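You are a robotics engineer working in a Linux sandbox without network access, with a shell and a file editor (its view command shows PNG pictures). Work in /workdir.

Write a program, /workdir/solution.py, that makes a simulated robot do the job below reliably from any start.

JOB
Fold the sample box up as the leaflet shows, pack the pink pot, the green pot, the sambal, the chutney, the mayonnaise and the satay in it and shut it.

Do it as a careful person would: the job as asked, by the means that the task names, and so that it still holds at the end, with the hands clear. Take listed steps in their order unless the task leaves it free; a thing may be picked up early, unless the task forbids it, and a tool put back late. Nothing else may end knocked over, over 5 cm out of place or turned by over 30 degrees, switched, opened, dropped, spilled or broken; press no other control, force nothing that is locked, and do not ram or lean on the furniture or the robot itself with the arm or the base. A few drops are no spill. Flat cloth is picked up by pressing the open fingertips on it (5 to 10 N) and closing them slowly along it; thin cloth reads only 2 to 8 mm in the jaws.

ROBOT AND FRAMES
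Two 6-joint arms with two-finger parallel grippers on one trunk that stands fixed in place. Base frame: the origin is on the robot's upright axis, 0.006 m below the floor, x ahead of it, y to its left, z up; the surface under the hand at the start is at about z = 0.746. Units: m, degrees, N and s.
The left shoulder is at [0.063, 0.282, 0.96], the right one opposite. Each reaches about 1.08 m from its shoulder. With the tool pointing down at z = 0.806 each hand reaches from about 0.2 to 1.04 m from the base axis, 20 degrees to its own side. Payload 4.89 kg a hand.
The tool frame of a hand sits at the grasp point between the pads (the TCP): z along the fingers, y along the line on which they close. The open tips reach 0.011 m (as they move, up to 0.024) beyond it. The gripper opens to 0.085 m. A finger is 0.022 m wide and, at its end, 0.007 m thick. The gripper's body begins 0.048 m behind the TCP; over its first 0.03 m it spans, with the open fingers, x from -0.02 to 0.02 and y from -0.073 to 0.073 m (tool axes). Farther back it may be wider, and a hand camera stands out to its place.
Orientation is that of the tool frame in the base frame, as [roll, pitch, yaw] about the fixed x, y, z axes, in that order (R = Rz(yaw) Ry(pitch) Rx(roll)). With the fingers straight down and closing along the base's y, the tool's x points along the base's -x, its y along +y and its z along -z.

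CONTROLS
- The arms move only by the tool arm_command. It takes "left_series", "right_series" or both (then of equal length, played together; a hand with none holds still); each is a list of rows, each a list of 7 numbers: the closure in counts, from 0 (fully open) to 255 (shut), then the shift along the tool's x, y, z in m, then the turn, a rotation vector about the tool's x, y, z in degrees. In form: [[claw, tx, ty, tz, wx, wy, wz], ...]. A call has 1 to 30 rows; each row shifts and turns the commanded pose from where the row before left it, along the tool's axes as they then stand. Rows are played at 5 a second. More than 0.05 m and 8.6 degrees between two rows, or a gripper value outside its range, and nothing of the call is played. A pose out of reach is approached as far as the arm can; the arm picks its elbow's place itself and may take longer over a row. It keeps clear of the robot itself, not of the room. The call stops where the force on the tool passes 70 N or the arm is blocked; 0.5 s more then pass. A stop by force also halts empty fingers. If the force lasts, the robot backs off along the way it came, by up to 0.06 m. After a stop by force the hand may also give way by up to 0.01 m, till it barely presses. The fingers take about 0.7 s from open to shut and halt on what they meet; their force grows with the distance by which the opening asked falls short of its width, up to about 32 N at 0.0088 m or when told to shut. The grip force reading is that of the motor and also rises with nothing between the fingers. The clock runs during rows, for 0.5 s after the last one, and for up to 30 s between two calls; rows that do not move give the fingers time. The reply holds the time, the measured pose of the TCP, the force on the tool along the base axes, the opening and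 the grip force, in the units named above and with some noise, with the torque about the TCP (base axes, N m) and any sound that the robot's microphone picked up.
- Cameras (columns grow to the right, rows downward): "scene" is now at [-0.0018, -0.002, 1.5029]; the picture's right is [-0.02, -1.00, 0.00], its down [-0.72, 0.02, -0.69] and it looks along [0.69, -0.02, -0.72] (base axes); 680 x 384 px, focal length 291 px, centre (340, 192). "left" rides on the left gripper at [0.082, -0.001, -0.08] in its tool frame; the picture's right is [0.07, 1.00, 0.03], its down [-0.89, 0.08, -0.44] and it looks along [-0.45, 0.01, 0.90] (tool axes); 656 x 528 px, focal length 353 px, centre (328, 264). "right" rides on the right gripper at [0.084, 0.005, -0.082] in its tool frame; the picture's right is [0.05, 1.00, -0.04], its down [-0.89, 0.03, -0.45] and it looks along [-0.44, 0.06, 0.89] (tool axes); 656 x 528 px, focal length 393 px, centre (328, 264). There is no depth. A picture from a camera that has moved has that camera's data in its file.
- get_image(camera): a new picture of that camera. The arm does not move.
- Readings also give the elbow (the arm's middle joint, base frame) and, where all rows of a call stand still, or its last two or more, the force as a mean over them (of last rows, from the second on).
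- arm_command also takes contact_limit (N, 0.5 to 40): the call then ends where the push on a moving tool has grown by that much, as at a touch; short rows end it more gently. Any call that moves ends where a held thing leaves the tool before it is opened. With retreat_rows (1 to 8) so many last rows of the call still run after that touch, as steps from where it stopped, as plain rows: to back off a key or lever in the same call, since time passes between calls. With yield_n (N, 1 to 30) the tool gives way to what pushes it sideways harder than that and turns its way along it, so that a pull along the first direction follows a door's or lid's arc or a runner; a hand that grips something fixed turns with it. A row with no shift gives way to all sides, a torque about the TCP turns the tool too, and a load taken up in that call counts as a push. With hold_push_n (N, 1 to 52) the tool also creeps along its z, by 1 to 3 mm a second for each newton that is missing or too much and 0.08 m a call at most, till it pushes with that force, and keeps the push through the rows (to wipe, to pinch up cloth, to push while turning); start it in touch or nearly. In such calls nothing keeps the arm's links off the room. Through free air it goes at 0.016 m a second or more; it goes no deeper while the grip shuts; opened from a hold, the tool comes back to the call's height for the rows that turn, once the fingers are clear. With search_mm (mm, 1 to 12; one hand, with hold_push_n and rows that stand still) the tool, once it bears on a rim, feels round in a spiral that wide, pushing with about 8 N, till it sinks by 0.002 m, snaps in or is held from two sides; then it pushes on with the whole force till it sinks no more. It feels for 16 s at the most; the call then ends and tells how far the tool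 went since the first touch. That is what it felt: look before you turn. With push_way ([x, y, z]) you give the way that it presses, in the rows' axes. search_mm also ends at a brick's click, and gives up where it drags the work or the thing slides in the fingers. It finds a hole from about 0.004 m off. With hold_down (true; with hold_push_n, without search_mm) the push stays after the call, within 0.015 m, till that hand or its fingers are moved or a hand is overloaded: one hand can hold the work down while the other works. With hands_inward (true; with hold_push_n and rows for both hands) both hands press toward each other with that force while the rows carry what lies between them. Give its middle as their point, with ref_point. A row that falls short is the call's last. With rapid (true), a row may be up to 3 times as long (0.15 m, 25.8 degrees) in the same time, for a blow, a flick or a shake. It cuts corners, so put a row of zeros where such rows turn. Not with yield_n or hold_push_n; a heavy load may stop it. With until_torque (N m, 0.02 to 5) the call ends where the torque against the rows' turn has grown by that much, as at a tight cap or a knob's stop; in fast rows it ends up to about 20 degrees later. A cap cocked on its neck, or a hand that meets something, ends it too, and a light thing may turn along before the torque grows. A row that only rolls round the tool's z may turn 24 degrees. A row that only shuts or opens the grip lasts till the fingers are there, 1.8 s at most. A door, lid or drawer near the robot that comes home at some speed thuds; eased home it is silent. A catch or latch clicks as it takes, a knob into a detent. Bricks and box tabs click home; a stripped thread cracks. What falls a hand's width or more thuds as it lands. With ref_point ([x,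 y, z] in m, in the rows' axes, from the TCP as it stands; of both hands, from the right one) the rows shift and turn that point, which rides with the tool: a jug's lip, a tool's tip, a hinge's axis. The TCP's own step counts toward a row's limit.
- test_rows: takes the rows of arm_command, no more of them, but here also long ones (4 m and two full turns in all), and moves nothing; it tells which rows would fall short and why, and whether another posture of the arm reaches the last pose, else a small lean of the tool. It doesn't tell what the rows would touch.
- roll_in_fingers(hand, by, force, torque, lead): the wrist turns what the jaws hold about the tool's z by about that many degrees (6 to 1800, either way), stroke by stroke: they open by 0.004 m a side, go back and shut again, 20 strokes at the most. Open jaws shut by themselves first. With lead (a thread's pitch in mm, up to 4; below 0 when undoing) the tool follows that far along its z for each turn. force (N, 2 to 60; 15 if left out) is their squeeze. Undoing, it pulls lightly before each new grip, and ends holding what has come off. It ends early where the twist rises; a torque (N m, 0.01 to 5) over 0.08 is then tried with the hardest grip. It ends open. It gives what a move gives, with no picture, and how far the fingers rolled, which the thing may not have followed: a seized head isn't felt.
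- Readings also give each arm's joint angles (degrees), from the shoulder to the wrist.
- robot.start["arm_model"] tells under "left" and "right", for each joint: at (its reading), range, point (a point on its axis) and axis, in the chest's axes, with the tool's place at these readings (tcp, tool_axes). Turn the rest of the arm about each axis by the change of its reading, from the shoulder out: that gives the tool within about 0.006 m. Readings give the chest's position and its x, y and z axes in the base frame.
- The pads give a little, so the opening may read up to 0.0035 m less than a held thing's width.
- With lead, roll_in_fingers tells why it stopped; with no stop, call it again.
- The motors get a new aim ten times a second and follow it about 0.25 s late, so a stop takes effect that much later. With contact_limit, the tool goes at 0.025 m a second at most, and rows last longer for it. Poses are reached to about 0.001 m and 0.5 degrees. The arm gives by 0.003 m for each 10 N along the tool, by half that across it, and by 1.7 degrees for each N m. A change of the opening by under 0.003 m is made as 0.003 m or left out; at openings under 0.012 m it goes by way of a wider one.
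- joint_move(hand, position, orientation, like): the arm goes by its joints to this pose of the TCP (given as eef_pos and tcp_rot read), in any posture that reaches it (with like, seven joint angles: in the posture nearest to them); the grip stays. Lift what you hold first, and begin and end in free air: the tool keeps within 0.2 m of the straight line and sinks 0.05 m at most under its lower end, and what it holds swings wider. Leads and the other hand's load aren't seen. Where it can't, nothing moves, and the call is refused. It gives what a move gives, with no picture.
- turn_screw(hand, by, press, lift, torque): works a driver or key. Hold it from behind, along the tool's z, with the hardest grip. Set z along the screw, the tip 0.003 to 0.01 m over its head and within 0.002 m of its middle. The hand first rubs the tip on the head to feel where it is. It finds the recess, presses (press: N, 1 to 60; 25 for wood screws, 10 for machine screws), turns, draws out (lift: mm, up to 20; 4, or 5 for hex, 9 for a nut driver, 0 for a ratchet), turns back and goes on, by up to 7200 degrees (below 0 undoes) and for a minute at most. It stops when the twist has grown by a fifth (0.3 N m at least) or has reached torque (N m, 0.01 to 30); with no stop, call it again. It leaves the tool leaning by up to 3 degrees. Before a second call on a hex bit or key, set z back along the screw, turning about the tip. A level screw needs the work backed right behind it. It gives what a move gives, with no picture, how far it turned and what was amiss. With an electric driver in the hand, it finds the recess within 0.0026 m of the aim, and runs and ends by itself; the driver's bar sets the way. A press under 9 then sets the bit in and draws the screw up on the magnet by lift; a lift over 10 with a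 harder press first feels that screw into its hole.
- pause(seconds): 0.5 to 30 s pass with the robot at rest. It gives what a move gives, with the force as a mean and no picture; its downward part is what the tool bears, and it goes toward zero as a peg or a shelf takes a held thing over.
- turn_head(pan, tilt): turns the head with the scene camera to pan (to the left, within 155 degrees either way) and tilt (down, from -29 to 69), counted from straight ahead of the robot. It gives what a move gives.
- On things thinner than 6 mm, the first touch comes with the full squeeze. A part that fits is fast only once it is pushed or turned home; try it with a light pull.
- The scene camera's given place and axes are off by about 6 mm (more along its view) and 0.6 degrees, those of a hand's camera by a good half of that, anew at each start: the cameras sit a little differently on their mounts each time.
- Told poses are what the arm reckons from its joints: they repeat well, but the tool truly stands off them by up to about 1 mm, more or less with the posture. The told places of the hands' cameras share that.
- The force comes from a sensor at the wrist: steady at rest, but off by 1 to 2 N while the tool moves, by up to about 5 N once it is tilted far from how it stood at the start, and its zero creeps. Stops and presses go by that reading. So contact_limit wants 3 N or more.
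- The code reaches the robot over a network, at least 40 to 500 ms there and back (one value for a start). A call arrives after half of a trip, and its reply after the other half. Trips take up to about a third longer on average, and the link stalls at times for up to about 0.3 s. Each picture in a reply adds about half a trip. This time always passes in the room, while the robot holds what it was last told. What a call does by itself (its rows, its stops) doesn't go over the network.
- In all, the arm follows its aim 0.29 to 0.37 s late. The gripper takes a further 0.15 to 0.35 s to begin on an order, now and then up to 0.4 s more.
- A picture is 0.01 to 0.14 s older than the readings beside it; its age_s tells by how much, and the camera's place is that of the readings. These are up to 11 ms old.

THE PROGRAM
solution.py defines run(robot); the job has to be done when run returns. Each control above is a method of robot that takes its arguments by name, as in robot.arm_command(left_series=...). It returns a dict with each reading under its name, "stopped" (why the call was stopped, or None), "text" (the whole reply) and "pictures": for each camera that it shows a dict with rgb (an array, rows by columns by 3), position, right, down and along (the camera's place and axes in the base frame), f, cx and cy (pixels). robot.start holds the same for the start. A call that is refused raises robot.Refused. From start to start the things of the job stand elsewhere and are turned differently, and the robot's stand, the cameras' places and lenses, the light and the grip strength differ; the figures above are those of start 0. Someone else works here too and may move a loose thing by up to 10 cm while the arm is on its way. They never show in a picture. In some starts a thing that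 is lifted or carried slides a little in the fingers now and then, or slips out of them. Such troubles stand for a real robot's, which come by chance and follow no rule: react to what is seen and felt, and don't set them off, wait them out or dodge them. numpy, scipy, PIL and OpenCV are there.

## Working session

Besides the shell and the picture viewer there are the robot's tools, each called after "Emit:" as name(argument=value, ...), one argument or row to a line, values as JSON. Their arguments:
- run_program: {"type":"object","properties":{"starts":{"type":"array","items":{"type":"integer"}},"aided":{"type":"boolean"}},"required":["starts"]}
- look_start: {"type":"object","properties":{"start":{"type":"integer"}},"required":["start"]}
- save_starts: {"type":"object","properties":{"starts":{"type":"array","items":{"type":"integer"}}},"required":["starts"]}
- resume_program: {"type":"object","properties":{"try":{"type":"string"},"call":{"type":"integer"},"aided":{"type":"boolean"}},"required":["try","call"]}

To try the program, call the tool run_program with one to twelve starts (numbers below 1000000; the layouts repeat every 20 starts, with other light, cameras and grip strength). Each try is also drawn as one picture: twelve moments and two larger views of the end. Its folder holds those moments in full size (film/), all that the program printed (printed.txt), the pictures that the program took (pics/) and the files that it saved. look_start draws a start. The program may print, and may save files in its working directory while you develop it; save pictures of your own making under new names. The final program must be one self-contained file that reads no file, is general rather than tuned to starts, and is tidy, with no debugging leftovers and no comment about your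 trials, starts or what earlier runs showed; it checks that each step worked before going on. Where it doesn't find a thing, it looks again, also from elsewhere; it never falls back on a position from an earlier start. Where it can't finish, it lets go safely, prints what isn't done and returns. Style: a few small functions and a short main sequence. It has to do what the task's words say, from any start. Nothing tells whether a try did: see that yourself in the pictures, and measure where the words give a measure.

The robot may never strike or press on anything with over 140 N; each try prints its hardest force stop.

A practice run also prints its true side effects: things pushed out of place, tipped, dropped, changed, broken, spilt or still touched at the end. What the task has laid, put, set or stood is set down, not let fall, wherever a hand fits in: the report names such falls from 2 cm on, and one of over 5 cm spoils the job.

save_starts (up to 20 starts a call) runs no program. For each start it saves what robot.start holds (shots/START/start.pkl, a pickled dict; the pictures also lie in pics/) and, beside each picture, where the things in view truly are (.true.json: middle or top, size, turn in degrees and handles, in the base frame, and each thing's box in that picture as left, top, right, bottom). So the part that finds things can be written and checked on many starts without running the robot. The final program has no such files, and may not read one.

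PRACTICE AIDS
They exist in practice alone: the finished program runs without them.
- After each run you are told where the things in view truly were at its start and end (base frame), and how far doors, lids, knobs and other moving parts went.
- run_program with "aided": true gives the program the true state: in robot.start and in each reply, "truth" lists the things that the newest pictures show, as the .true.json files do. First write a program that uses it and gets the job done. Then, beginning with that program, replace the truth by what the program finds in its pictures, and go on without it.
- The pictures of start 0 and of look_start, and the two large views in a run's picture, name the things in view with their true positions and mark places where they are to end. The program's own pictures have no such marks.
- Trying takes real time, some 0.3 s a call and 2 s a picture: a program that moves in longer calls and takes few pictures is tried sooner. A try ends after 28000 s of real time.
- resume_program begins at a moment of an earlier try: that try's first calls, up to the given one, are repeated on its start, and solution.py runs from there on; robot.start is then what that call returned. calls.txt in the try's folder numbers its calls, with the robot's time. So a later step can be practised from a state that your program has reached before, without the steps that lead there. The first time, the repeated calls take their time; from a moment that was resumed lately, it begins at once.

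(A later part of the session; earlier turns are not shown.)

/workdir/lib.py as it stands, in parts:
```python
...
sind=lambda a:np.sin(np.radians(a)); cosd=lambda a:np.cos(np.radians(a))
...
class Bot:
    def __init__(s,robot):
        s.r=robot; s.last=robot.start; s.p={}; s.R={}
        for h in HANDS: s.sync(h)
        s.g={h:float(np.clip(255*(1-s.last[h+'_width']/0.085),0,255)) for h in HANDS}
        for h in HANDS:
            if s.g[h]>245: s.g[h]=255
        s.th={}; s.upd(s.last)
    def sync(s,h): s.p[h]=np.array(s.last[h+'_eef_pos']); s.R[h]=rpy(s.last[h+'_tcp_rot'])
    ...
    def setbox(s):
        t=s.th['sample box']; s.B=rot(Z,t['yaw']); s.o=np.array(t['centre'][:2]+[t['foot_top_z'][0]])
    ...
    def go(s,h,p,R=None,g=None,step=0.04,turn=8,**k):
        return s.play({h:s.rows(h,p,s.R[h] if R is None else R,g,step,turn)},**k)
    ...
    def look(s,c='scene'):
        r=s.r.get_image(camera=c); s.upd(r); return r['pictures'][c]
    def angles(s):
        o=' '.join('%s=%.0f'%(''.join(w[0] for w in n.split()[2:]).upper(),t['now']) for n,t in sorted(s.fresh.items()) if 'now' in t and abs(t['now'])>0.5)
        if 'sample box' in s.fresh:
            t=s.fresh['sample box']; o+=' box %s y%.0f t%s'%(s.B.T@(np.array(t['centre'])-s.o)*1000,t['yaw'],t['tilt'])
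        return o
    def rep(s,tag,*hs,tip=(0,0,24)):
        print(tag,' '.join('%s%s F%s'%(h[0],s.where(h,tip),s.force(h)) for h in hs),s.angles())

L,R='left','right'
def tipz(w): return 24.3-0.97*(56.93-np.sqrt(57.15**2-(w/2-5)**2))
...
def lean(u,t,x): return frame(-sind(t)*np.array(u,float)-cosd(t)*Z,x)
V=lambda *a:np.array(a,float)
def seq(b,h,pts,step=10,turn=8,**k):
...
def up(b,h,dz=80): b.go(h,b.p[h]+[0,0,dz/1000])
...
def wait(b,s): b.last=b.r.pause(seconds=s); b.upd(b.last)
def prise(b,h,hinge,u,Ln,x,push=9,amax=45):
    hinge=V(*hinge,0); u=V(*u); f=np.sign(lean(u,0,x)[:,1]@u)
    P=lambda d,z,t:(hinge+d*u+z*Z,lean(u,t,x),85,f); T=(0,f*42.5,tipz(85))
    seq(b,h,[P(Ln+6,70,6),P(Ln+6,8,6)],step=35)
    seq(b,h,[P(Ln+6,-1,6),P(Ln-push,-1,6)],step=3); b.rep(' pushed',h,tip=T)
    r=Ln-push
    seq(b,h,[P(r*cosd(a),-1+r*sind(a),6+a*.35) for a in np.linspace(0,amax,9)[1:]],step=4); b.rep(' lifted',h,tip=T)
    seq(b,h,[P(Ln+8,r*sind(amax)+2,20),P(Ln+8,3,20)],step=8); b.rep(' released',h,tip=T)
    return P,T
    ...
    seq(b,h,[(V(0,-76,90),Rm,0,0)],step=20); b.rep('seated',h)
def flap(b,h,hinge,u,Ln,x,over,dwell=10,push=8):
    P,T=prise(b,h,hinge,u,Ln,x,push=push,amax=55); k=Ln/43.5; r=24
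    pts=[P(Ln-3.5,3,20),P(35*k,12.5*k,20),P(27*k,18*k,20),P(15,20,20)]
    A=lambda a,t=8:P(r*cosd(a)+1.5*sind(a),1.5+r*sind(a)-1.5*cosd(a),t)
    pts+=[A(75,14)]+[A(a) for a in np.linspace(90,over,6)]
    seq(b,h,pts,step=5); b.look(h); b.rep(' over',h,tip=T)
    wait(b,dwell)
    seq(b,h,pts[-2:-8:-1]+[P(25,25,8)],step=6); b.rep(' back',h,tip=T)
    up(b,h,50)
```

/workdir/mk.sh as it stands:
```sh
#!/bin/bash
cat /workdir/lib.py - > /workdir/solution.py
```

```bash
cd /workdir && python3 - <<'E'
s=open('lib.py').read()
s=s.replace("def prise(b,h,hinge,u,Ln,x,push=9,amax=45):","def prise(b,h,hinge,u,Ln,x,push=9,amax=45,w=85):")
s=s.replace("lean(u,t,x),85,f); T=(0,f*42.5,tipz(85))","lean(u,t,x),w,f); T=(0,f*w/2,tipz(w))")
s=s.replace("over,dwell=10,push=8):\n    P,T=prise(b,h,hinge,u,Ln,x,push=push,amax=55)","over,dwell=10,push=8,w=85):\n    P,T=prise(b,h,hinge,u,Ln,x,push=push,amax=55,w=w)")
s=s.replace("if 'now' in t and abs(t['now'])>0.5)","if 'now' in t and abs(t['now'])>0.5 and not any(k in n for k in s.hide))").replace("s.th={};","s.th={}; s.hide=[];")
s+='''
def lidpt(al,be,s,off=1.5):
    return V(0,81.5+43*cosd(al)+s*cosd(al+be)+off*sind(al+be),1.5+43*sind(al)+s*sind(al+be)-off*cosd(al+be))
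def lid_pre(b,h):
    Rm=lean(Y,8,-X)
    seq(b,h,[(V(0,280,80),Rm,30,0),(V(0,280,20),Rm,30,0)],step=20)
    seq(b,h,[(V(0,280,20),Rm,0,0)]*5); b.rep('pinch %.1f'%(b.last[h+'_width']*1000),h)
    Q=lambda a,w:(lidpt(a,4,155,-18.5),lean(Y,8-a*.9,-X),w,0)
    seq(b,h,[Q(a,0) for a in range(3,37,3)],step=12); b.rep('lift',h)
    seq(b,h,[Q(a,0) for a in range(33,12,-3)],step=12); b.rep('lower',h)
    seq(b,h,[Q(15,30)]*4); b.go(h,b.p[h]-b.R[h][:,2]*.05); b.rep('rel',h)
def lid_push(b,h,al,be,s=130,t=30):
    Rm=lean(Y,t,Y)
    if al+be<90-t: p=lidpt(al,be,154.5)+Rm[:,2]*(154.5-s)
    else: p=lidpt(al,be,s)
    return (p+Rm[:,0]*11,Rm,0,0)
'''
open('lib.py','w').write(s)
E
./mk.sh <<'E'
def run(robot):
    b=Bot(robot); b.look(L); b.setbox(); b.hide=['front','side','top','inner']
    flap(b,L,(0,277.8),(0,1,0),34,-X,150,w=45)
    up(b,R,90); b.sync(R)
    Rm=lean(-Y,30,-X)
    seq(b,R,[(V(0,-73,90),Rm,0,0),(V(0,-73,56),Rm,0,0)],step=25); seq(b,R,[(V(0,-73,38),Rm,0,0)],step=3); b.rep('hold',R); b.look(R); print(b.th['sample box wall top']['now'])
    lid_pre(b,L)
    p=lid_push(b,L,10,0,140)
    seq(b,L,[(p[0]+V(0,20,90),)+p[1:],(p[0]+V(0,20,0),)+p[1:]],step=25)
    seq(b,L,[lid_push(b,L,a,5,135) for a in range(10,91,5)],step=16); b.look(L); b.rep('up',L,R)
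    seq(b,L,[lid_push(b,L,a,0,135) for a in range(90,35,-5)],step=16); b.rep('rest',L,R)
    seq(b,L,[lid_push(b,L,a,5,135) for a in range(40,91,5)],step=16)
    for be in (30,55,62,68,74,80):
        seq(b,L,[lid_push(b,L,90,a,115,20) for a in np.linspace(be-(20 if be<60 else 3),be,4)],step=16); b.rep('be%d'%be,L,R)
        if be in (55,68,80): b.look(R)
    seq(b,R,[(V(0,-74,54),Rm,0,0),(V(0,-120,70),Rm,0,0)],step=6); b.rep('R off',L)
    for be in (85,88,90,92):
        seq(b,L,[lid_push(b,L,90,be,115,20)],step=4); b.rep('be%d'%be,L)
    seq(b,L,[(V(0,-10,130),lean(Y,20,Y),0,0)],step=5); b.look(R); b.rep('off',L); b.look(L)
E
```

```text
(no output)
```

Emit:
resume_program(
  try="016_start6",
  call=122,
  aided=true,
)

```text
start 6: the program ran to its end; ended at 473 s after 42 calls; force stops 0; side effects: sample box lid is still touched; picture: runs/017_start6/film.png
truly, at the start (base frame, m): sample box middle [0.562, 0.142, 0.738], turned 9.0 degrees; pink pot middle [0.85, -0.188, 0.752], turned -179.0 degrees; sample box inside top [0.562, 0.143, 0.74], turned 9.0 degrees; green pot middle [0.699, -0.069, 0.752], turned 122.0 degrees; sambal middle [0.752, -0.162, 0.752], turned -129.0 degrees; chutney middle [0.535, -0.246, 0.752], turned -116.0 degrees; mayonnaise middle [0.626, -0.18, 0.752], turned -173.0 degrees; satay middle [0.494, -0.097, 0.752], turned 84.0 degrees; sample box back wall middle [0.546, 0.243, 0.738], turned to -0.0 degrees (shut 90.0, open 0.0); sample box left back ear middle [0.424, 0.223, 0.738], turned to 0.0 degrees (shut 90.0, open 0.0); sample box left side middle [0.441, 0.122, 0.738], turned to 0.0 degrees (shut 90.0, open 0.0); sample box lid middle [0.53, 0.34, 0.738], turned to 0.0 degrees (shut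 90.0, open 0.0); top rail middle [0.662, -0.293, 0.743], turned 7.0 degrees; sample box left lid wing middle [0.418, 0.325, 0.738], turned to 0.0 degrees (shut 90.0, open 0.0); sample box right back ear middle [0.667, 0.262, 0.738], turned to 0.0 degrees (shut 90.0, open 0.0); sample box right side middle [0.684, 0.161, 0.738], turned to 0.0 degrees (shut 90.0, open 0.0)
truly, at the end (base frame, m): sample box middle [0.568, 0.146, 0.739], turned 8.0 degrees; sample box inside top [0.567, 0.148, 0.74], turned 8.0 degrees; green pot middle [0.699, -0.069, 0.752], turned 122.0 degrees; sambal middle [0.752, -0.162, 0.752], turned -129.0 degrees; chutney middle [0.535, -0.246, 0.752], turned -116.0 degrees; mayonnaise middle [0.626, -0.18, 0.752], turned -173.0 degrees; satay middle [0.494, -0.097, 0.752], turned 84.0 degrees; sample box lid flap middle [0.574, 0.104, 0.887], turned to -7.7 degrees (shut 90.0, open 0.0); sample box lid middle [0.563, 0.175, 0.828], turned to 63.0 degrees (shut 90.0, open 0.0); sample box wall top middle [0.579, 0.068, 0.781], turned to 95.0 degrees (shut 90.0, open 0.0); sample box front wall middle [0.58, 0.065, 0.76], turned to 89.3 degrees (shut 90.0, open 0.0); sample box inner wall middle [0.579, 0.072, 0.76], turned to 84.0 degrees (shut 90.0, open 0.0); sample box left lid wing middle [0.469, 0.149, 0.817], turned to 90.0 degrees (shut 90.0, open 0.0); sample box right lid wing middle [0.661, 0.177, 0.817], turned to 91.5 degrees (shut 90.0, open 0.0); sample box back wall middle [0.555, 0.231, 0.76], turned to 79.1 degrees (shut 90.0, open 0.0); sample box left side middle [0.467, 0.131, 0.76], turned to 89.8 degrees (shut 90.0, open 0.0)
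truly, parts that move: sample box back wall turns from 90 (shut) to 0 (open) degrees: -0 at the start, -0.1 to 79.1 on the way, 79.1 at the end; sample box left back ear turns from 90 (shut) to 0 (open) degrees: 0 at the start, 0 to 153 on the way, 89.2 at the end; sample box left side turns from 90 (shut) to 0 (open) degrees: 0 at the start, 0 to 89.8 on the way, 89.8 at the end; sample box lid turns from 90 (shut) to 0 (open) degrees: 0 at the start, 0 to 89.6 on the way, 63 at the end; sample box left lid wing turns from 90 (shut) to 0 (open) degrees: 0 at the start, 0 to 154.3 on the way, 90 at the end; sample box right back ear turns from 90 (shut) to 0 (open) degrees: 0 at the start, 0 to 151.2 on the way, 88.7 at the end; sample box right side turns from 90 (shut) to 0 (open) degrees: 0 at the start, 0 to 88.8 on the way, 88.8 at the end; sample box wall top turns from 90 (shut) to 0 (open) degrees: 72.8 at the start, 72.8 to 95 on the way, 95 at the end
. 2.] y9 t0
 lifted l[ -0.4 299.7  25.8] F[-6.  17.9 10.6] LBE=89 LLW=92 LF=46 RBE=89 RLW=94 box [0. 0. 2.] y9 t0
 released l[ -1.1 319.5   3.6] F[0.2 0.2 0. ] LBE=89 LLW=92 LF=20 RBE=89 RLW=94 box [0. 0. 2.] y9 t0
 over l[ -0.3 257.5  17.5] F[-1.4  0.9  5.8] LBE=89 LLW=92 LF=142 RBE=89 RLW=94 box [0. 0. 2.] y9 t0
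 back l[ -0.9 302.4  25.2] F[ 0.1 -0.4  0.3] LBE=89 LLW=92 LF=85 RBE=89 RLW=94 box [0. 0. 2.] y9 t0
hold r[ -0.3 -72.6  47.4] F[-4.5  1.  17.6] LLW=92 LF=85 RLW=94 box [0. 0. 2.] y9 t0
80.7
pinch 3.2 l[ -0.9 280.2  20.8] F[-1.6  1.8  0.4] LLW=92 LF=82 RLW=94 box [0. 0. 2.] y9 t0
lift l[ -0.8 223.7 141.2] F[-1.5  3.6  2.3] LLW=92 L=19 LF=72 RLW=94 box [1.1 0.8 1. ] y9 t0
lower l[ -0.2 264.9  82.3] F[0.6 2.  0.7] LLW=92 L=10 LF=76 RLW=94 box [ 1.  -0.2  1. ] y9 t0
rel l[  0.  258.7 130.6] F[ 0.2 -0.2 -0.4] L=4 LF=77 box [ 1.  -0.2  1. ] y9 t0
up l[ -0.   81.2 174.4] F[-0.5  1.3  0. ] r[  0.7 -73.2  47.1] F[-2.  -1.6 15.9] LLW=92 L=17 LF=77 RLW=94 box [ 1.  -0.2  4. ] y9 t2
rest l[ -0.3 233.3 105.6] F[-0.5 -0.   0.3] r[  0.8 -72.8  47.3] F[-1.5  0.5 15.9] LLW=92 L=6 LF=77 RLW=94 box [ 1.  -0.2  2. ] y9 t0
be30 l[  0.1  35.3 142.7] F[-0.   1.1  1.7] r[  0.9 -72.9  47.3] F[-1.5  0.4 16.1] LLW=92 L=29 LF=77 RLW=94 box [ 1.  -0.2  2. ] y9 t0
be55 l[ -0.6  -2.  109.6] F[-0.2  2.2  1.7] r[  0.9 -73.   47.3] F[-1.5  0.  16. ] LLW=92 L=54 LF=78 RLW=94 box [ 1.  -0.2  2. ] y9 t0
be62 l[-0.5 -9.7 98. ] F[0.4 0.7 1.7] r[  1.  -73.   47.3] F[-1.7 -0.2 16.2] LLW=92 L=61 LF=82 RLW=94 box [ 1.  -0.2  1. ] y9 t0
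be68 l[ -0.5 -13.6  90.2] F[-3.1  5.2  9.4] r[  1.  -73.1  47.1] F[-1.  -0.6 15.5] LLW=92 L=65 LF=82 RLW=94 box [ 1.  -0.2  1. ] y9 t0
be74 l[ -0.5 -14.2  88.9] F[-9.6 20.7 34.1] r[  1.  -73.1  46.3] F[ 1.1 -2.5 11.9] LLW=92 L=65 LF=82 RLW=94 box [ 2.  -0.3  1. ] y9 t0
be80 l[ -0.2 -14.9  88.2] F[-15.6  28.7  59.7] r[  1.1 -73.4  45.8] F[ 2.6 -4.1  8.5] LLW=92 L=65 LF=81 RLW=94 box [ 2.  -0.3  1. ] y9 t0
R off l[ -0.5 -21.4  63.5] F[0.  0.  1.7] LLW=90 L=82 LF=-4 RLW=92 box [1.8 4.8 2. ] y8 t0
be85 l[  0.5 -22.9  53.9] F[-0.2 -0.8  1.5] LLW=90 L=87 LF=-4 RLW=92 box [1.8 4.8 2. ] y8 t0
be88 l[  0.3 -23.4  50.9] F[-1.5  2.   8.7] LLW=90 L=89 LF=-4 RLW=92 box [1.8 4.8 1. ] y8 t0
be90 l[  0.2 -23.2  50.4] F[-3.4  3.7 16.7] LLW=90 L=89 LF=-14 RLW=92 box [1.8 4.8 1. ] y8 t0
be92 l[  0.3 -23.4  49.2] F[-5.7  4.1 25.3] LLW=90 L=90 LF=-38 RLW=92 box [1.8 4.8 1. ] y8 t0
off l[ -0.2 -10.5 131.5] F[-0.3  0.2  0.4] BW=79 LLW=90 L=63 LF=-8 RLW=92 box [1.8 4.8 2. ] y8 t0
```

```bash
cd /workdir && ls && cat lib.py && cat mk.sh && ls runs && sed -n '/^def run/,$p' solution.py
```

```text
lib.py
mk.sh
mont.py
ortho.py
pics
runs
shots
solution.py
start0
v
import numpy as np, pickle
from scipy.spatial.transform import Rotation as Rot
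np.set_printoptions(precision=1,suppress=True,linewidth=200)
HANDS=('left','right')
def rpy(a): return Rot.from_euler('xyz',a,degrees=True).as_matrix()
def unit(v):
    v=np.asarray(v,float); return v/np.linalg.norm(v)
def frame(z,x):
    z=unit(z); x=np.asarray(x,float); x=unit(x-z*(x@z)); return np.column_stack([x,np.cross(z,x),z])
def rot(axis,deg): return Rot.from_rotvec(unit(axis)*np.radians(deg)).as_matrix()
sind=lambda a:np.sin(np.radians(a)); cosd=lambda a:np.cos(np.radians(a))
X,Y,Z=np.eye(3)
class Bot:
    def __init__(s,robot):
        s.r=robot; s.last=robot.start; s.p={}; s.R={}
        for h in HANDS: s.sync(h)
        s.g={h:float(np.clip(255*(1-s.last[h+'_width']/0.085),0,255)) for h in HANDS}
        for h in HANDS:
            if s.g[h]>245: s.g[h]=255
        s.th={}; s.hide=[]; s.upd(s.last)
    def sync(s,h): s.p[h]=np.array(s.last[h+'_eef_pos']); s.R[h]=rpy(s.last[h+'_tcp_rot'])
    def upd(s,r):
        s.fresh={t['name']:t for t in r.get('truth') or []}; s.th.update(s.fresh)
    def setbox(s):
        t=s.th['sample box']; s.B=rot(Z,t['yaw']); s.o=np.array(t['centre'][:2]+[t['foot_top_z'][0]])
    def W(s,p): return s.o+s.B@np.array(p,float)/1000
    def rows(s,h,p,R,g=None,step=0.04,turn=8):
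        p0,R0=s.p[h],s.R[h]; g=s.g[h] if g is None else g
        w=Rot.from_matrix(R0.T@R).as_rotvec(); d=np.array(p)-p0
        n=int(max(1,np.ceil(np.linalg.norm(d)/step),np.ceil(np.degrees(np.linalg.norm(w))/turn)))
        out=[]
        for i in range(n):
            Ri=R0@Rot.from_rotvec(w*i/n).as_matrix()
            out.append([float(g)]+list(map(float,Ri.T@d/n))+list(map(float,np.degrees(w/n))))
        s.p[h],s.R[h],s.g[h]=np.array(p,float),R,g
        return out
    def play(s,ser,**k):
        n=max(map(len,ser.values()))
        for h in ser: ser[h]=ser[h]+[[ser[h][-1][0]]+[0]*6]*(n-len(ser[h]))
        for i in range(0,n,30):
            s.last=s.r.arm_command(**{h+'_series':ser[h][i:i+30] for h in ser},**k); s.upd(s.last)
            extra=[l for l in s.last['text'].split('\n') if not l.startswith(('left_','right_','chest','head','time_s','left joints','right joints'))]
            extra=[l for l in extra if 'as much as was asked' not in l]
            if extra: print('   >>',' | '.join(extra)[:300])
            if s.last['stopped'] or k:
                for h in ser: s.sync(h)
            if s.last['stopped']: break
        return s.last
    def go(s,h,p,R=None,g=None,step=0.04,turn=8,**k):
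        return s.play({h:s.rows(h,p,s.R[h] if R is None else R,g,step,turn)},**k)
    def trows(s,h,p,R=None,g=None,step=40,turn=8,tip=(0,0,24)):
        R=s.R[h] if R is None else s.B@R
        return s.rows(h,s.W(p)-R@np.array(tip)/1000,R,g,step/1000,turn)
    def tip(s,h,p,R=None,g=None,step=40,turn=8,tip=(0,0,24),**k):
        return s.play({h:s.trows(h,p,R,g,step,turn,tip)},**k)
    def path(s,h,pts,step=10,tip=(0,0,24),**k):
        rows=[]
        for q in pts:
            if not isinstance(q,tuple) or np.isscalar(q[0]): q=(q,)
            rows+=s.trows(h,*q,step=step,tip=tip)
        return s.play({h:rows},**k)
    def where(s,h,tip=(0,0,24)):
        return s.B.T@(np.array(s.last[h+'_eef_pos'])+rpy(s.last[h+'_tcp_rot'])@np.array(tip)/1000-s.o)*1000
    def force(s,h): return s.B.T@np.array(s.last[h+'_wrist_force'])
    def look(s,c='scene'):
        r=s.r.get_image(camera=c); s.upd(r); return r['pictures'][c]
    def angles(s):
        o=' '.join('%s=%.0f'%(''.join(w[0] for w in n.split()[2:]).upper(),t['now']) for n,t in sorted(s.fresh.items()) if 'now' in t and abs(t['now'])>0.5 and not any(k in n for k in s.hide))
        if 'sample box' in s.fresh:
            t=s.fresh['sample box']; o+=' box %s y%.0f t%s'%(s.B.T@(np.array(t['centre'])-s.o)*1000,t['yaw'],t['tilt'])
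        return o
    def rep(s,tag,*hs,tip=(0,0,24)):
        print(tag,' '.join('%s%s F%s'%(h[0],s.where(h,tip),s.force(h)) for h in hs),s.angles())

L,R='left','right'
def tipz(w): return 24.3-0.97*(56.93-np.sqrt(57.15**2-(w/2-5)**2))
def cnt(w): return float(np.clip(255*(1-w/85),0,255))
def lean(u,t,x): return frame(-sind(t)*np.array(u,float)-cosd(t)*Z,x)
V=lambda *a:np.array(a,float)
def seq(b,h,pts,step=10,turn=8,**k):
    import re
    while pts:
        rows=[];own=[]
        for j,(p,Rm,w,f) in enumerate(pts):
            g0=b.g[h]; r=b.trows(h,p,Rm,cnt(w),step,turn,tip=(0,f*w/2,tipz(w)))
            for i,q in enumerate(r): q[0]=g0+(cnt(w)-g0)*(i+1)/len(r)
            rows+=r; own+=[j]*len(r)
        r=b.play({h:rows},**k)
        if not(r['stopped'] and 'held thing' in r['stopped']): return r
        pts=pts[own[int(re.search(r'row (\d+)',r['text']).group(1))-1]:]
def up(b,h,dz=80): b.go(h,b.p[h]+[0,0,dz/1000])
def hold(b,h,p,u,t=28,x=None,over=16):
    Rm=lean(u,t,u if x is None else x)
    seq(b,h,[(V(*p,90),Rm,0,0),(V(*p,14),Rm,0,0)],step=35)
    seq(b,h,[(V(*p,3+11*sind(t)-over),Rm,0,0)],step=4); b.rep('hold',h)
def wait(b,s): b.last=b.r.pause(seconds=s); b.upd(b.last)
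def prise(b,h,hinge,u,Ln,x,push=9,amax=45,w=85):
    hinge=V(*hinge,0); u=V(*u); f=np.sign(lean(u,0,x)[:,1]@u)
    P=lambda d,z,t:(hinge+d*u+z*Z,lean(u,t,x),w,f); T=(0,f*w/2,tipz(w))
    seq(b,h,[P(Ln+6,70,6),P(Ln+6,8,6)],step=35)
    seq(b,h,[P(Ln+6,-1,6),P(Ln-push,-1,6)],step=3); b.rep(' pushed',h,tip=T)
    r=Ln-push
    seq(b,h,[P(r*cosd(a),-1+r*sind(a),6+a*.35) for a in np.linspace(0,amax,9)[1:]],step=4); b.rep(' lifted',h,tip=T)
    seq(b,h,[P(Ln+8,r*sind(amax)+2,20),P(Ln+8,3,20)],step=8); b.rep(' released',h,tip=T)
    return P,T
def side(b,h,s,over=133,dwell=15):
    P,T=prise(b,h,(s*101.5,-15),(s,0,0),43.5,-Y)
    pts=[P(40,3,20),P(35,12.5,20),P(27,18,20),P(17,21.5,20)]
    pts+=[P(25*cosd(a)+1.5*sind(a),1.5+25*sind(a)-1.5*cosd(a),t) for a,t in ((75,14),(90,8),(105,8),(120,8),(over,8))]
    seq(b,h,pts,step=5); b.rep(' over',h,tip=T)
    wait(b,dwell)
    seq(b,h,pts[-2:-6:-1]+[P(25,25,8)],step=6); b.rep(' back',h,tip=T)
    up(b,h,50)
def ear(b,h,sx,sy,over=140,dwell=4):
    Rm=lean(Y,0,sy*Y); c=V(sx*106,sy*78.5,20)
    def P(a,r=42):
        d=V(-sx*sind(a),sy*cosd(a),0); n=V(sx*cosd(a),sy*sind(a),0)
        return (c+r*d+n*(1.5+12*abs(n[0])+11*abs(n[1])),Rm,0,0)
    p0=P(-15,35)
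    seq(b,h,[(p0[0]+55*Z,Rm,0,0),p0],step=30)
    seq(b,h,[P(a,35) for a in np.linspace(0,over,9)],step=9); b.rep(' ear',h)
    wait(b,dwell)
    seq(b,h,[P(a,35) for a in np.linspace(over,55,5)[1:]]+[(P(55,35)[0]+55*Z,Rm,0,0)],step=14); b.rep(' ear rel',h)
def front_up(b,h):
    P0,T=prise(b,h,(0,-115),(0,-1,0),58,-X,push=7,amax=55)
    P=lambda d,z,t:P0(d-33.5,z,t)
    E=lambda a,s:P(91.5*cosd(a)-s*sind(20),91.5*sind(a)-s*cosd(20),20)
    seq(b,h,[P(87,3,20),E(20,12),E(35,18),E(50,25),E(70,30),E(80,30)],step=8); b.rep(' up',h,tip=T)
    seq(b,h,[E(50,25),E(30,15)],step=10); b.rep(' rel',h,tip=T)
    up(b,h,70)
def roll(b,h):
    Rm=lean(Y,0,-X); C=lambda y,z:(V(0,y,z),Rm,0,0)
    seq(b,h,[C(-175,110),C(-170,40)],step=30)
    seq(b,h,[C(-135,45),C(-115,58),C(-95,63)],step=8); b.look(h); b.rep(' vert',h)
    seq(b,h,[C(-80,68),C(-65,64)],step=5);b.rep(' mid',h)
    seq(b,h,[C(-55,56),C(-50,49)],step=5);b.look(h); b.rep(' horiz',h)
    I=lambda y,z:(V(0,y,z),Rm,y+84,1)
    seq(b,h,[(V(0,-50,49),Rm,w,1) for w in (8,16,24,34,34,34,34)]); b.rep(' open',h)
    seq(b,h,[I(-50,30)],step=4); b.look(h); b.rep(' dn',h)
    for y,z in ((-58,22),(-66,17),(-72,15),(-75,15)):
        seq(b,h,[I(y,z)]*3,step=3); b.rep(' w%.1f g%.1f'%(b.last[h+'_width']*1000,b.last[h+'_grip_force']),h)
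    seq(b,h,[(V(0,-78,15),Rm,30,0)]*4); b.rep(' opened',h)
    up(b,h,70); b.look(h); b.rep(' end',h); b.look(L)
def roll(b,h):
    Rm=lean(Y,0,-X); I=lambda y,z,yo:(V(0,y,z),Rm,y-yo,1)
    seq(b,h,[I(-175,110,-220),I(-170,45,-215)],step=30); 
    def st(*a,look=False,step=5):
        seq(b,h,[I(*a)]*2,step=step)
        if look: b.look(h)
        w=b.last[h+'_width']*1000
        b.rep(' w%.1f g%.1f'%(w,b.last[h+'_grip_force']),h,tip=(0,w/2,tipz(w)))
        if np.linalg.norm(b.force(h))>35: raise SystemExit
    st(-130,58,-175,step=8)
    st(-105,64,-150,look=True); st(-92,60,-137); st(-80,52,-125); st(-72,45,-117,look=True); st(-66,38,-111); st(-62,33,-100); st(-58,29,-92,look=True); st(-56,26,-85)
    st(-62,20,-84); st(-67,17,-84); st(-71,15,-84); st(-75,15,-84)
    st(-60,15,-95)
    up(b,h,70); b.look(h); b.rep(' end',h); b.look(L)
def finish_roll(b,h):
    Rm=lean(Y,0,-X); I=lambda y,z,yo:(V(0,y,z),Rm,y-yo,1)
    def st(*a,look=False,step=4):
        seq(b,h,[I(*a)]*2,step=step)
        if look: b.look(h)
        w=b.last[h+'_width']*1000
        b.rep(' w%.1f g%.1f'%(w,b.last[h+'_grip_force']),h,tip=(0,w/2,tipz(w)))
        if np.linalg.norm(b.force(h))>35: raise SystemExit
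    st(-50,49,-70);st(-50,49,-86); st(-50,38,-86); st(-52,28,-85,look=True); st(-54,18,-84)
    st(-55,7,-84); st(-62,8,-84); st(-69,9,-84); st(-78,9,-84);st(-78,9,-78)
    st(-45,9,-100)
    up(b,h,70); b.look(h); b.rep(' end',h); b.look(L)
def seat(b,h):
    Rm=lean(Y,0,-X)
    seq(b,h,[(V(0,-76,80),Rm,0,0),(V(0,-76,55),Rm,0,0)],step=20)
    seq(b,h,[(V(0,-76,40),Rm,0,0)],step=3); b.rep('seat',h)
    seq(b,h,[(V(0,-76,90),Rm,0,0)],step=20); b.rep('seated',h)
def flap(b,h,hinge,u,Ln,x,over,dwell=10,push=8,w=85):
    P,T=prise(b,h,hinge,u,Ln,x,push=push,amax=55,w=w); k=Ln/43.5; r=24
    pts=[P(Ln-3.5,3,20),P(35*k,12.5*k,20),P(27*k,18*k,20),P(15,20,20)]
    A=lambda a,t=8:P(r*cosd(a)+1.5*sind(a),1.5+r*sind(a)-1.5*cosd(a),t)
    pts+=[A(75,14)]+[A(a) for a in np.linspace(90,over,6)]
    seq(b,h,pts,step=5); b.look(h); b.rep(' over',h,tip=T)
    wait(b,dwell)
    seq(b,h,pts[-2:-8:-1]+[P(25,25,8)],step=6); b.rep(' back',h,tip=T)
    up(b,h,50)

def lidpt(al,be,s,off=1.5):
    return V(0,81.5+43*cosd(al)+s*cosd(al+be)+off*sind(al+be),1.5+43*sind(al)+s*sind(al+be)-off*cosd(al+be))
def lid_pre(b,h):
    Rm=lean(Y,8,-X)
    seq(b,h,[(V(0,280,80),Rm,30,0),(V(0,280,20),Rm,30,0)],step=20)
    seq(b,h,[(V(0,280,20),Rm,0,0)]*5); b.rep('pinch %.1f'%(b.last[h+'_width']*1000),h)
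    Q=lambda a,w:(lidpt(a,4,155,-18.5),lean(Y,8-a*.9,-X),w,0)
    seq(b,h,[Q(a,0) for a in range(3,37,3)],step=12); b.rep('lift',h)
    seq(b,h,[Q(a,0) for a in range(33,12,-3)],step=12); b.rep('lower',h)
    seq(b,h,[Q(15,30)]*4); b.go(h,b.p[h]-b.R[h][:,2]*.05); b.rep('rel',h)
def lid_push(b,h,al,be,s=130,t=30):
    Rm=lean(Y,t,Y)
    if al+be<90-t: p=lidpt(al,be,154.5)+Rm[:,2]*(154.5-s)
    else: p=lidpt(al,be,s)
    return (p+Rm[:,0]*11,Rm,0,0)
#!/bin/bash
cat /workdir/lib.py - > /workdir/solution.py
002_start0
003_start13
004_start13
005_start13
006_start13
007_start13
008_start13
009_start6
010_start6
011_start6
012_start6
013_start6
014_start6
015_start6
016_start6
017_start6
def run(robot):
    b=Bot(robot); b.look(L); b.setbox(); b.hide=['front','side','top','inner']
    flap(b,L,(0,277.8),(0,1,0),34,-X,150,w=45)
    up(b,R,90); b.sync(R)
    Rm=lean(-Y,30,-X)
    seq(b,R,[(V(0,-73,90),Rm,0,0),(V(0,-73,56),Rm,0,0)],step=25); seq(b,R,[(V(0,-73,38),Rm,0,0)],step=3); b.rep('hold',R); b.look(R); print(b.th['sample box wall top']['now'])
    lid_pre(b,L)
    p=lid_push(b,L,10,0,140)
    seq(b,L,[(p[0]+V(0,20,90),)+p[1:],(p[0]+V(0,20,0),)+p[1:]],step=25)
    seq(b,L,[lid_push(b,L,a,5,135) for a in range(10,91,5)],step=16); b.look(L); b.rep('up',L,R)
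    seq(b,L,[lid_push(b,L,a,0,135) for a in range(90,35,-5)],step=16); b.rep('rest',L,R)
    seq(b,L,[lid_push(b,L,a,5,135) for a in range(40,91,5)],step=16)
    for be in (30,55,62,68,74,80):
        seq(b,L,[lid_push(b,L,90,a,115,20) for a in np.linspace(be-(20 if be<60 else 3),be,4)],step=16); b.rep('be%d'%be,L,R)
        if be in (55,68,80): b.look(R)
    seq(b,R,[(V(0,-74,54),Rm,0,0),(V(0,-120,70),Rm,0,0)],step=6); b.rep('R off',L)
    for be in (85,88,90,92):
        seq(b,L,[lid_push(b,L,90,be,115,20)],step=4); b.rep('be%d'%be,L)
    seq(b,L,[(V(0,-10,130),lean(Y,20,Y),0,0)],step=5); b.look(R); b.rep('off',L); b.look(L)
```

```bash
cd /workdir && cat mont.py ortho.py && ls runs/017_start6 runs/017_start6/pics && cat runs/017_start6/printed.txt | tail -50
```

```text
import sys
from PIL import Image, ImageDraw
def mont(files,out,cols=2,rot=False,scale=1.0):
    ims=[Image.open(f).convert('RGB') for f in files]
    if rot: ims=[i.rotate(180) if i.size[0]==656 else i for i in ims]
    ims=[i.resize((int(i.size[0]*scale),int(i.size[1]*scale)),Image.LANCZOS) for i in ims]
    w=max(i.size[0] for i in ims);h=max(i.size[1] for i in ims)
    W=Image.new('RGB',(w*cols,h*((len(ims)+cols-1)//cols)))
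    for k,i in enumerate(ims):
        ImageDraw.Draw(i).text((3,3),files[k].split('/')[-1],fill=(255,255,0))
        W.paste(i,((k%cols)*w,(k//cols)*h))
    W.save(out)
if __name__=='__main__':
    mont(sys.argv[5:],sys.argv[1],int(sys.argv[2]),int(sys.argv[3]),float(sys.argv[4]))
import json,numpy as np,cv2
from PIL import Image
def load(f):
    c=json.load(open(f[:-4]+'.json')); c={k:np.array(v) for k,v in c.items()}; c['rgb']=np.array(Image.open(f).convert('RGB')); return c
def proj(c,P):
    d=P-c['position']; z=d@c['along']
    return c['cx']+c['f']*(d@c['right'])/z, c['cy']+c['f']*(d@c['down'])/z
def ortho(c,o,yaw,xr,yr,res):
    a=np.radians(yaw); ex=np.array([np.cos(a),np.sin(a),0]); ey=np.array([-np.sin(a),np.cos(a),0])
    X,Y=np.meshgrid(np.arange(xr[0],xr[1],res),np.arange(yr[1],yr[0],-res))
    P=np.array(o)+X[...,None]*ex+Y[...,None]*ey
    u,v=proj(c,P)
    return cv2.remap(c['rgb'],(u-.5).astype('f'),(v-.5).astype('f'),cv2.INTER_CUBIC)
def grid(im,xr,yr,res,st=0.02):
    im=im.copy()
    for x in np.arange(np.ceil(xr[0]/st)*st,xr[1],st):
        u=int(round((x-xr[0])/res)); cv2.putText(im,'%d'%round(x*1000),(u-12,10),0,0.33,(255,255,0))
        for y in np.arange(np.ceil(yr[0]/st)*st,yr[1],st):
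            v=int(round((yr[1]-y)/res)); cv2.circle(im,(u,v),1,(0,0,255),-1)
    for y in np.arange(np.ceil(yr[0]/st)*st,yr[1],st):
        v=int(round((yr[1]-y)/res)); cv2.putText(im,'%d'%round(y*1000),(0,v+3),0,0.33,(255,255,0))
    return im
runs/017_start6:
calls.txt
film
film.png
pics
printed.txt
solution.py

runs/017_start6/pics:
163_right.json
163_right.png
165_left.json
165_left.png
172_left.json
172_left.png
180_right.json
180_right.png
190_left.json
190_left.png
195_right.json
195_right.png
199_right.json
199_right.png
202_right.json
202_right.png
209_right.json
209_right.png
210_left.json
210_left.png
 pushed l[ -0.5 310.3   0.6] F[-0.7 18.9  0.5] LBE=89 LLW=92 RBE=89 RLW=94 box [0. 0. 2.] y9 t0
 lifted l[ -0.4 299.7  25.8] F[-6.  17.9 10.6] LBE=89 LLW=92 LF=46 RBE=89 RLW=94 box [0. 0. 2.] y9 t0
 released l[ -1.1 319.5   3.6] F[0.2 0.2 0. ] LBE=89 LLW=92 LF=20 RBE=89 RLW=94 box [0. 0. 2.] y9 t0
 over l[ -0.3 257.5  17.5] F[-1.4  0.9  5.8] LBE=89 LLW=92 LF=142 RBE=89 RLW=94 box [0. 0. 2.] y9 t0
 back l[ -0.9 302.4  25.2] F[ 0.1 -0.4  0.3] LBE=89 LLW=92 LF=85 RBE=89 RLW=94 box [0. 0. 2.] y9 t0
hold r[ -0.3 -72.6  47.4] F[-4.5  1.  17.6] LLW=92 LF=85 RLW=94 box [0. 0. 2.] y9 t0
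80.7
pinch 3.2 l[ -0.9 280.2  20.8] F[-1.6  1.8  0.4] LLW=92 LF=82 RLW=94 box [0. 0. 2.] y9 t0
lift l[ -0.8 223.7 141.2] F[-1.5  3.6  2.3] LLW=92 L=19 LF=72 RLW=94 box [1.1 0.8 1. ] y9 t0
lower l[ -0.2 264.9  82.3] F[0.6 2.  0.7] LLW=92 L=10 LF=76 RLW=94 box [ 1.  -0.2  1. ] y9 t0
rel l[  0.  258.7 130.6] F[ 0.2 -0.2 -0.4] L=4 LF=77 box [ 1.  -0.2  1. ] y9 t0
up l[ -0.   81.2 174.4] F[-0.5  1.3  0. ] r[  0.7 -73.2  47.1] F[-2.  -1.6 15.9] LLW=92 L=17 LF=77 RLW=94 box [ 1.  -0.2  4. ] y9 t2
rest l[ -0.3 233.3 105.6] F[-0.5 -0.   0.3] r[  0.8 -72.8  47.3] F[-1.5  0.5 15.9] LLW=92 L=6 LF=77 RLW=94 box [ 1.  -0.2  2. ] y9 t0
be30 l[  0.1  35.3 142.7] F[-0.   1.1  1.7] r[  0.9 -72.9  47.3] F[-1.5  0.4 16.1] LLW=92 L=29 LF=77 RLW=94 box [ 1.  -0.2  2. ] y9 t0
be55 l[ -0.6  -2.  109.6] F[-0.2  2.2  1.7] r[  0.9 -73.   47.3] F[-1.5  0.  16. ] LLW=92 L=54 LF=78 RLW=94 box [ 1.  -0.2  2. ] y9 t0
be62 l[-0.5 -9.7 98. ] F[0.4 0.7 1.7] r[  1.  -73.   47.3] F[-1.7 -0.2 16.2] LLW=92 L=61 LF=82 RLW=94 box [ 1.  -0.2  1. ] y9 t0
be68 l[ -0.5 -13.6  90.2] F[-3.1  5.2  9.4] r[  1.  -73.1  47.1] F[-1.  -0.6 15.5] LLW=92 L=65 LF=82 RLW=94 box [ 1.  -0.2  1. ] y9 t0
be74 l[ -0.5 -14.2  88.9] F[-9.6 20.7 34.1] r[  1.  -73.1  46.3] F[ 1.1 -2.5 11.9] LLW=92 L=65 LF=82 RLW=94 box [ 2.  -0.3  1. ] y9 t0
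be80 l[ -0.2 -14.9  88.2] F[-15.6  28.7  59.7] r[  1.1 -73.4  45.8] F[ 2.6 -4.1  8.5] LLW=92 L=65 LF=81 RLW=94 box [ 2.  -0.3  1. ] y9 t0
R off l[ -0.5 -21.4  63.5] F[0.  0.  1.7] LLW=90 L=82 LF=-4 RLW=92 box [1.8 4.8 2. ] y8 t0
be85 l[  0.5 -22.9  53.9] F[-0.2 -0.8  1.5] LLW=90 L=87 LF=-4 RLW=92 box [1.8 4.8 2. ] y8 t0
be88 l[  0.3 -23.4  50.9] F[-1.5  2.   8.7] LLW=90 L=89 LF=-4 RLW=92 box [1.8 4.8 1. ] y8 t0
be90 l[  0.2 -23.2  50.4] F[-3.4  3.7 16.7] LLW=90 L=89 LF=-14 RLW=92 box [1.8 4.8 1. ] y8 t0
be92 l[  0.3 -23.4  49.2] F[-5.7  4.1 25.3] LLW=90 L=90 LF=-38 RLW=92 box [1.8 4.8 1. ] y8 t0
off l[ -0.2 -10.5 131.5] F[-0.3  0.2  0.4] BW=79 LLW=90 L=63 LF=-8 RLW=92 box [1.8 4.8 2. ] y8 t0
```

```bash
cd /workdir && python3 mont.py v/a.png 3 0 0.8 runs/017_start6/pics/{180_right,195_right,199_right,202_right,209_right,210_left}.png
```

```text
(no output)
```

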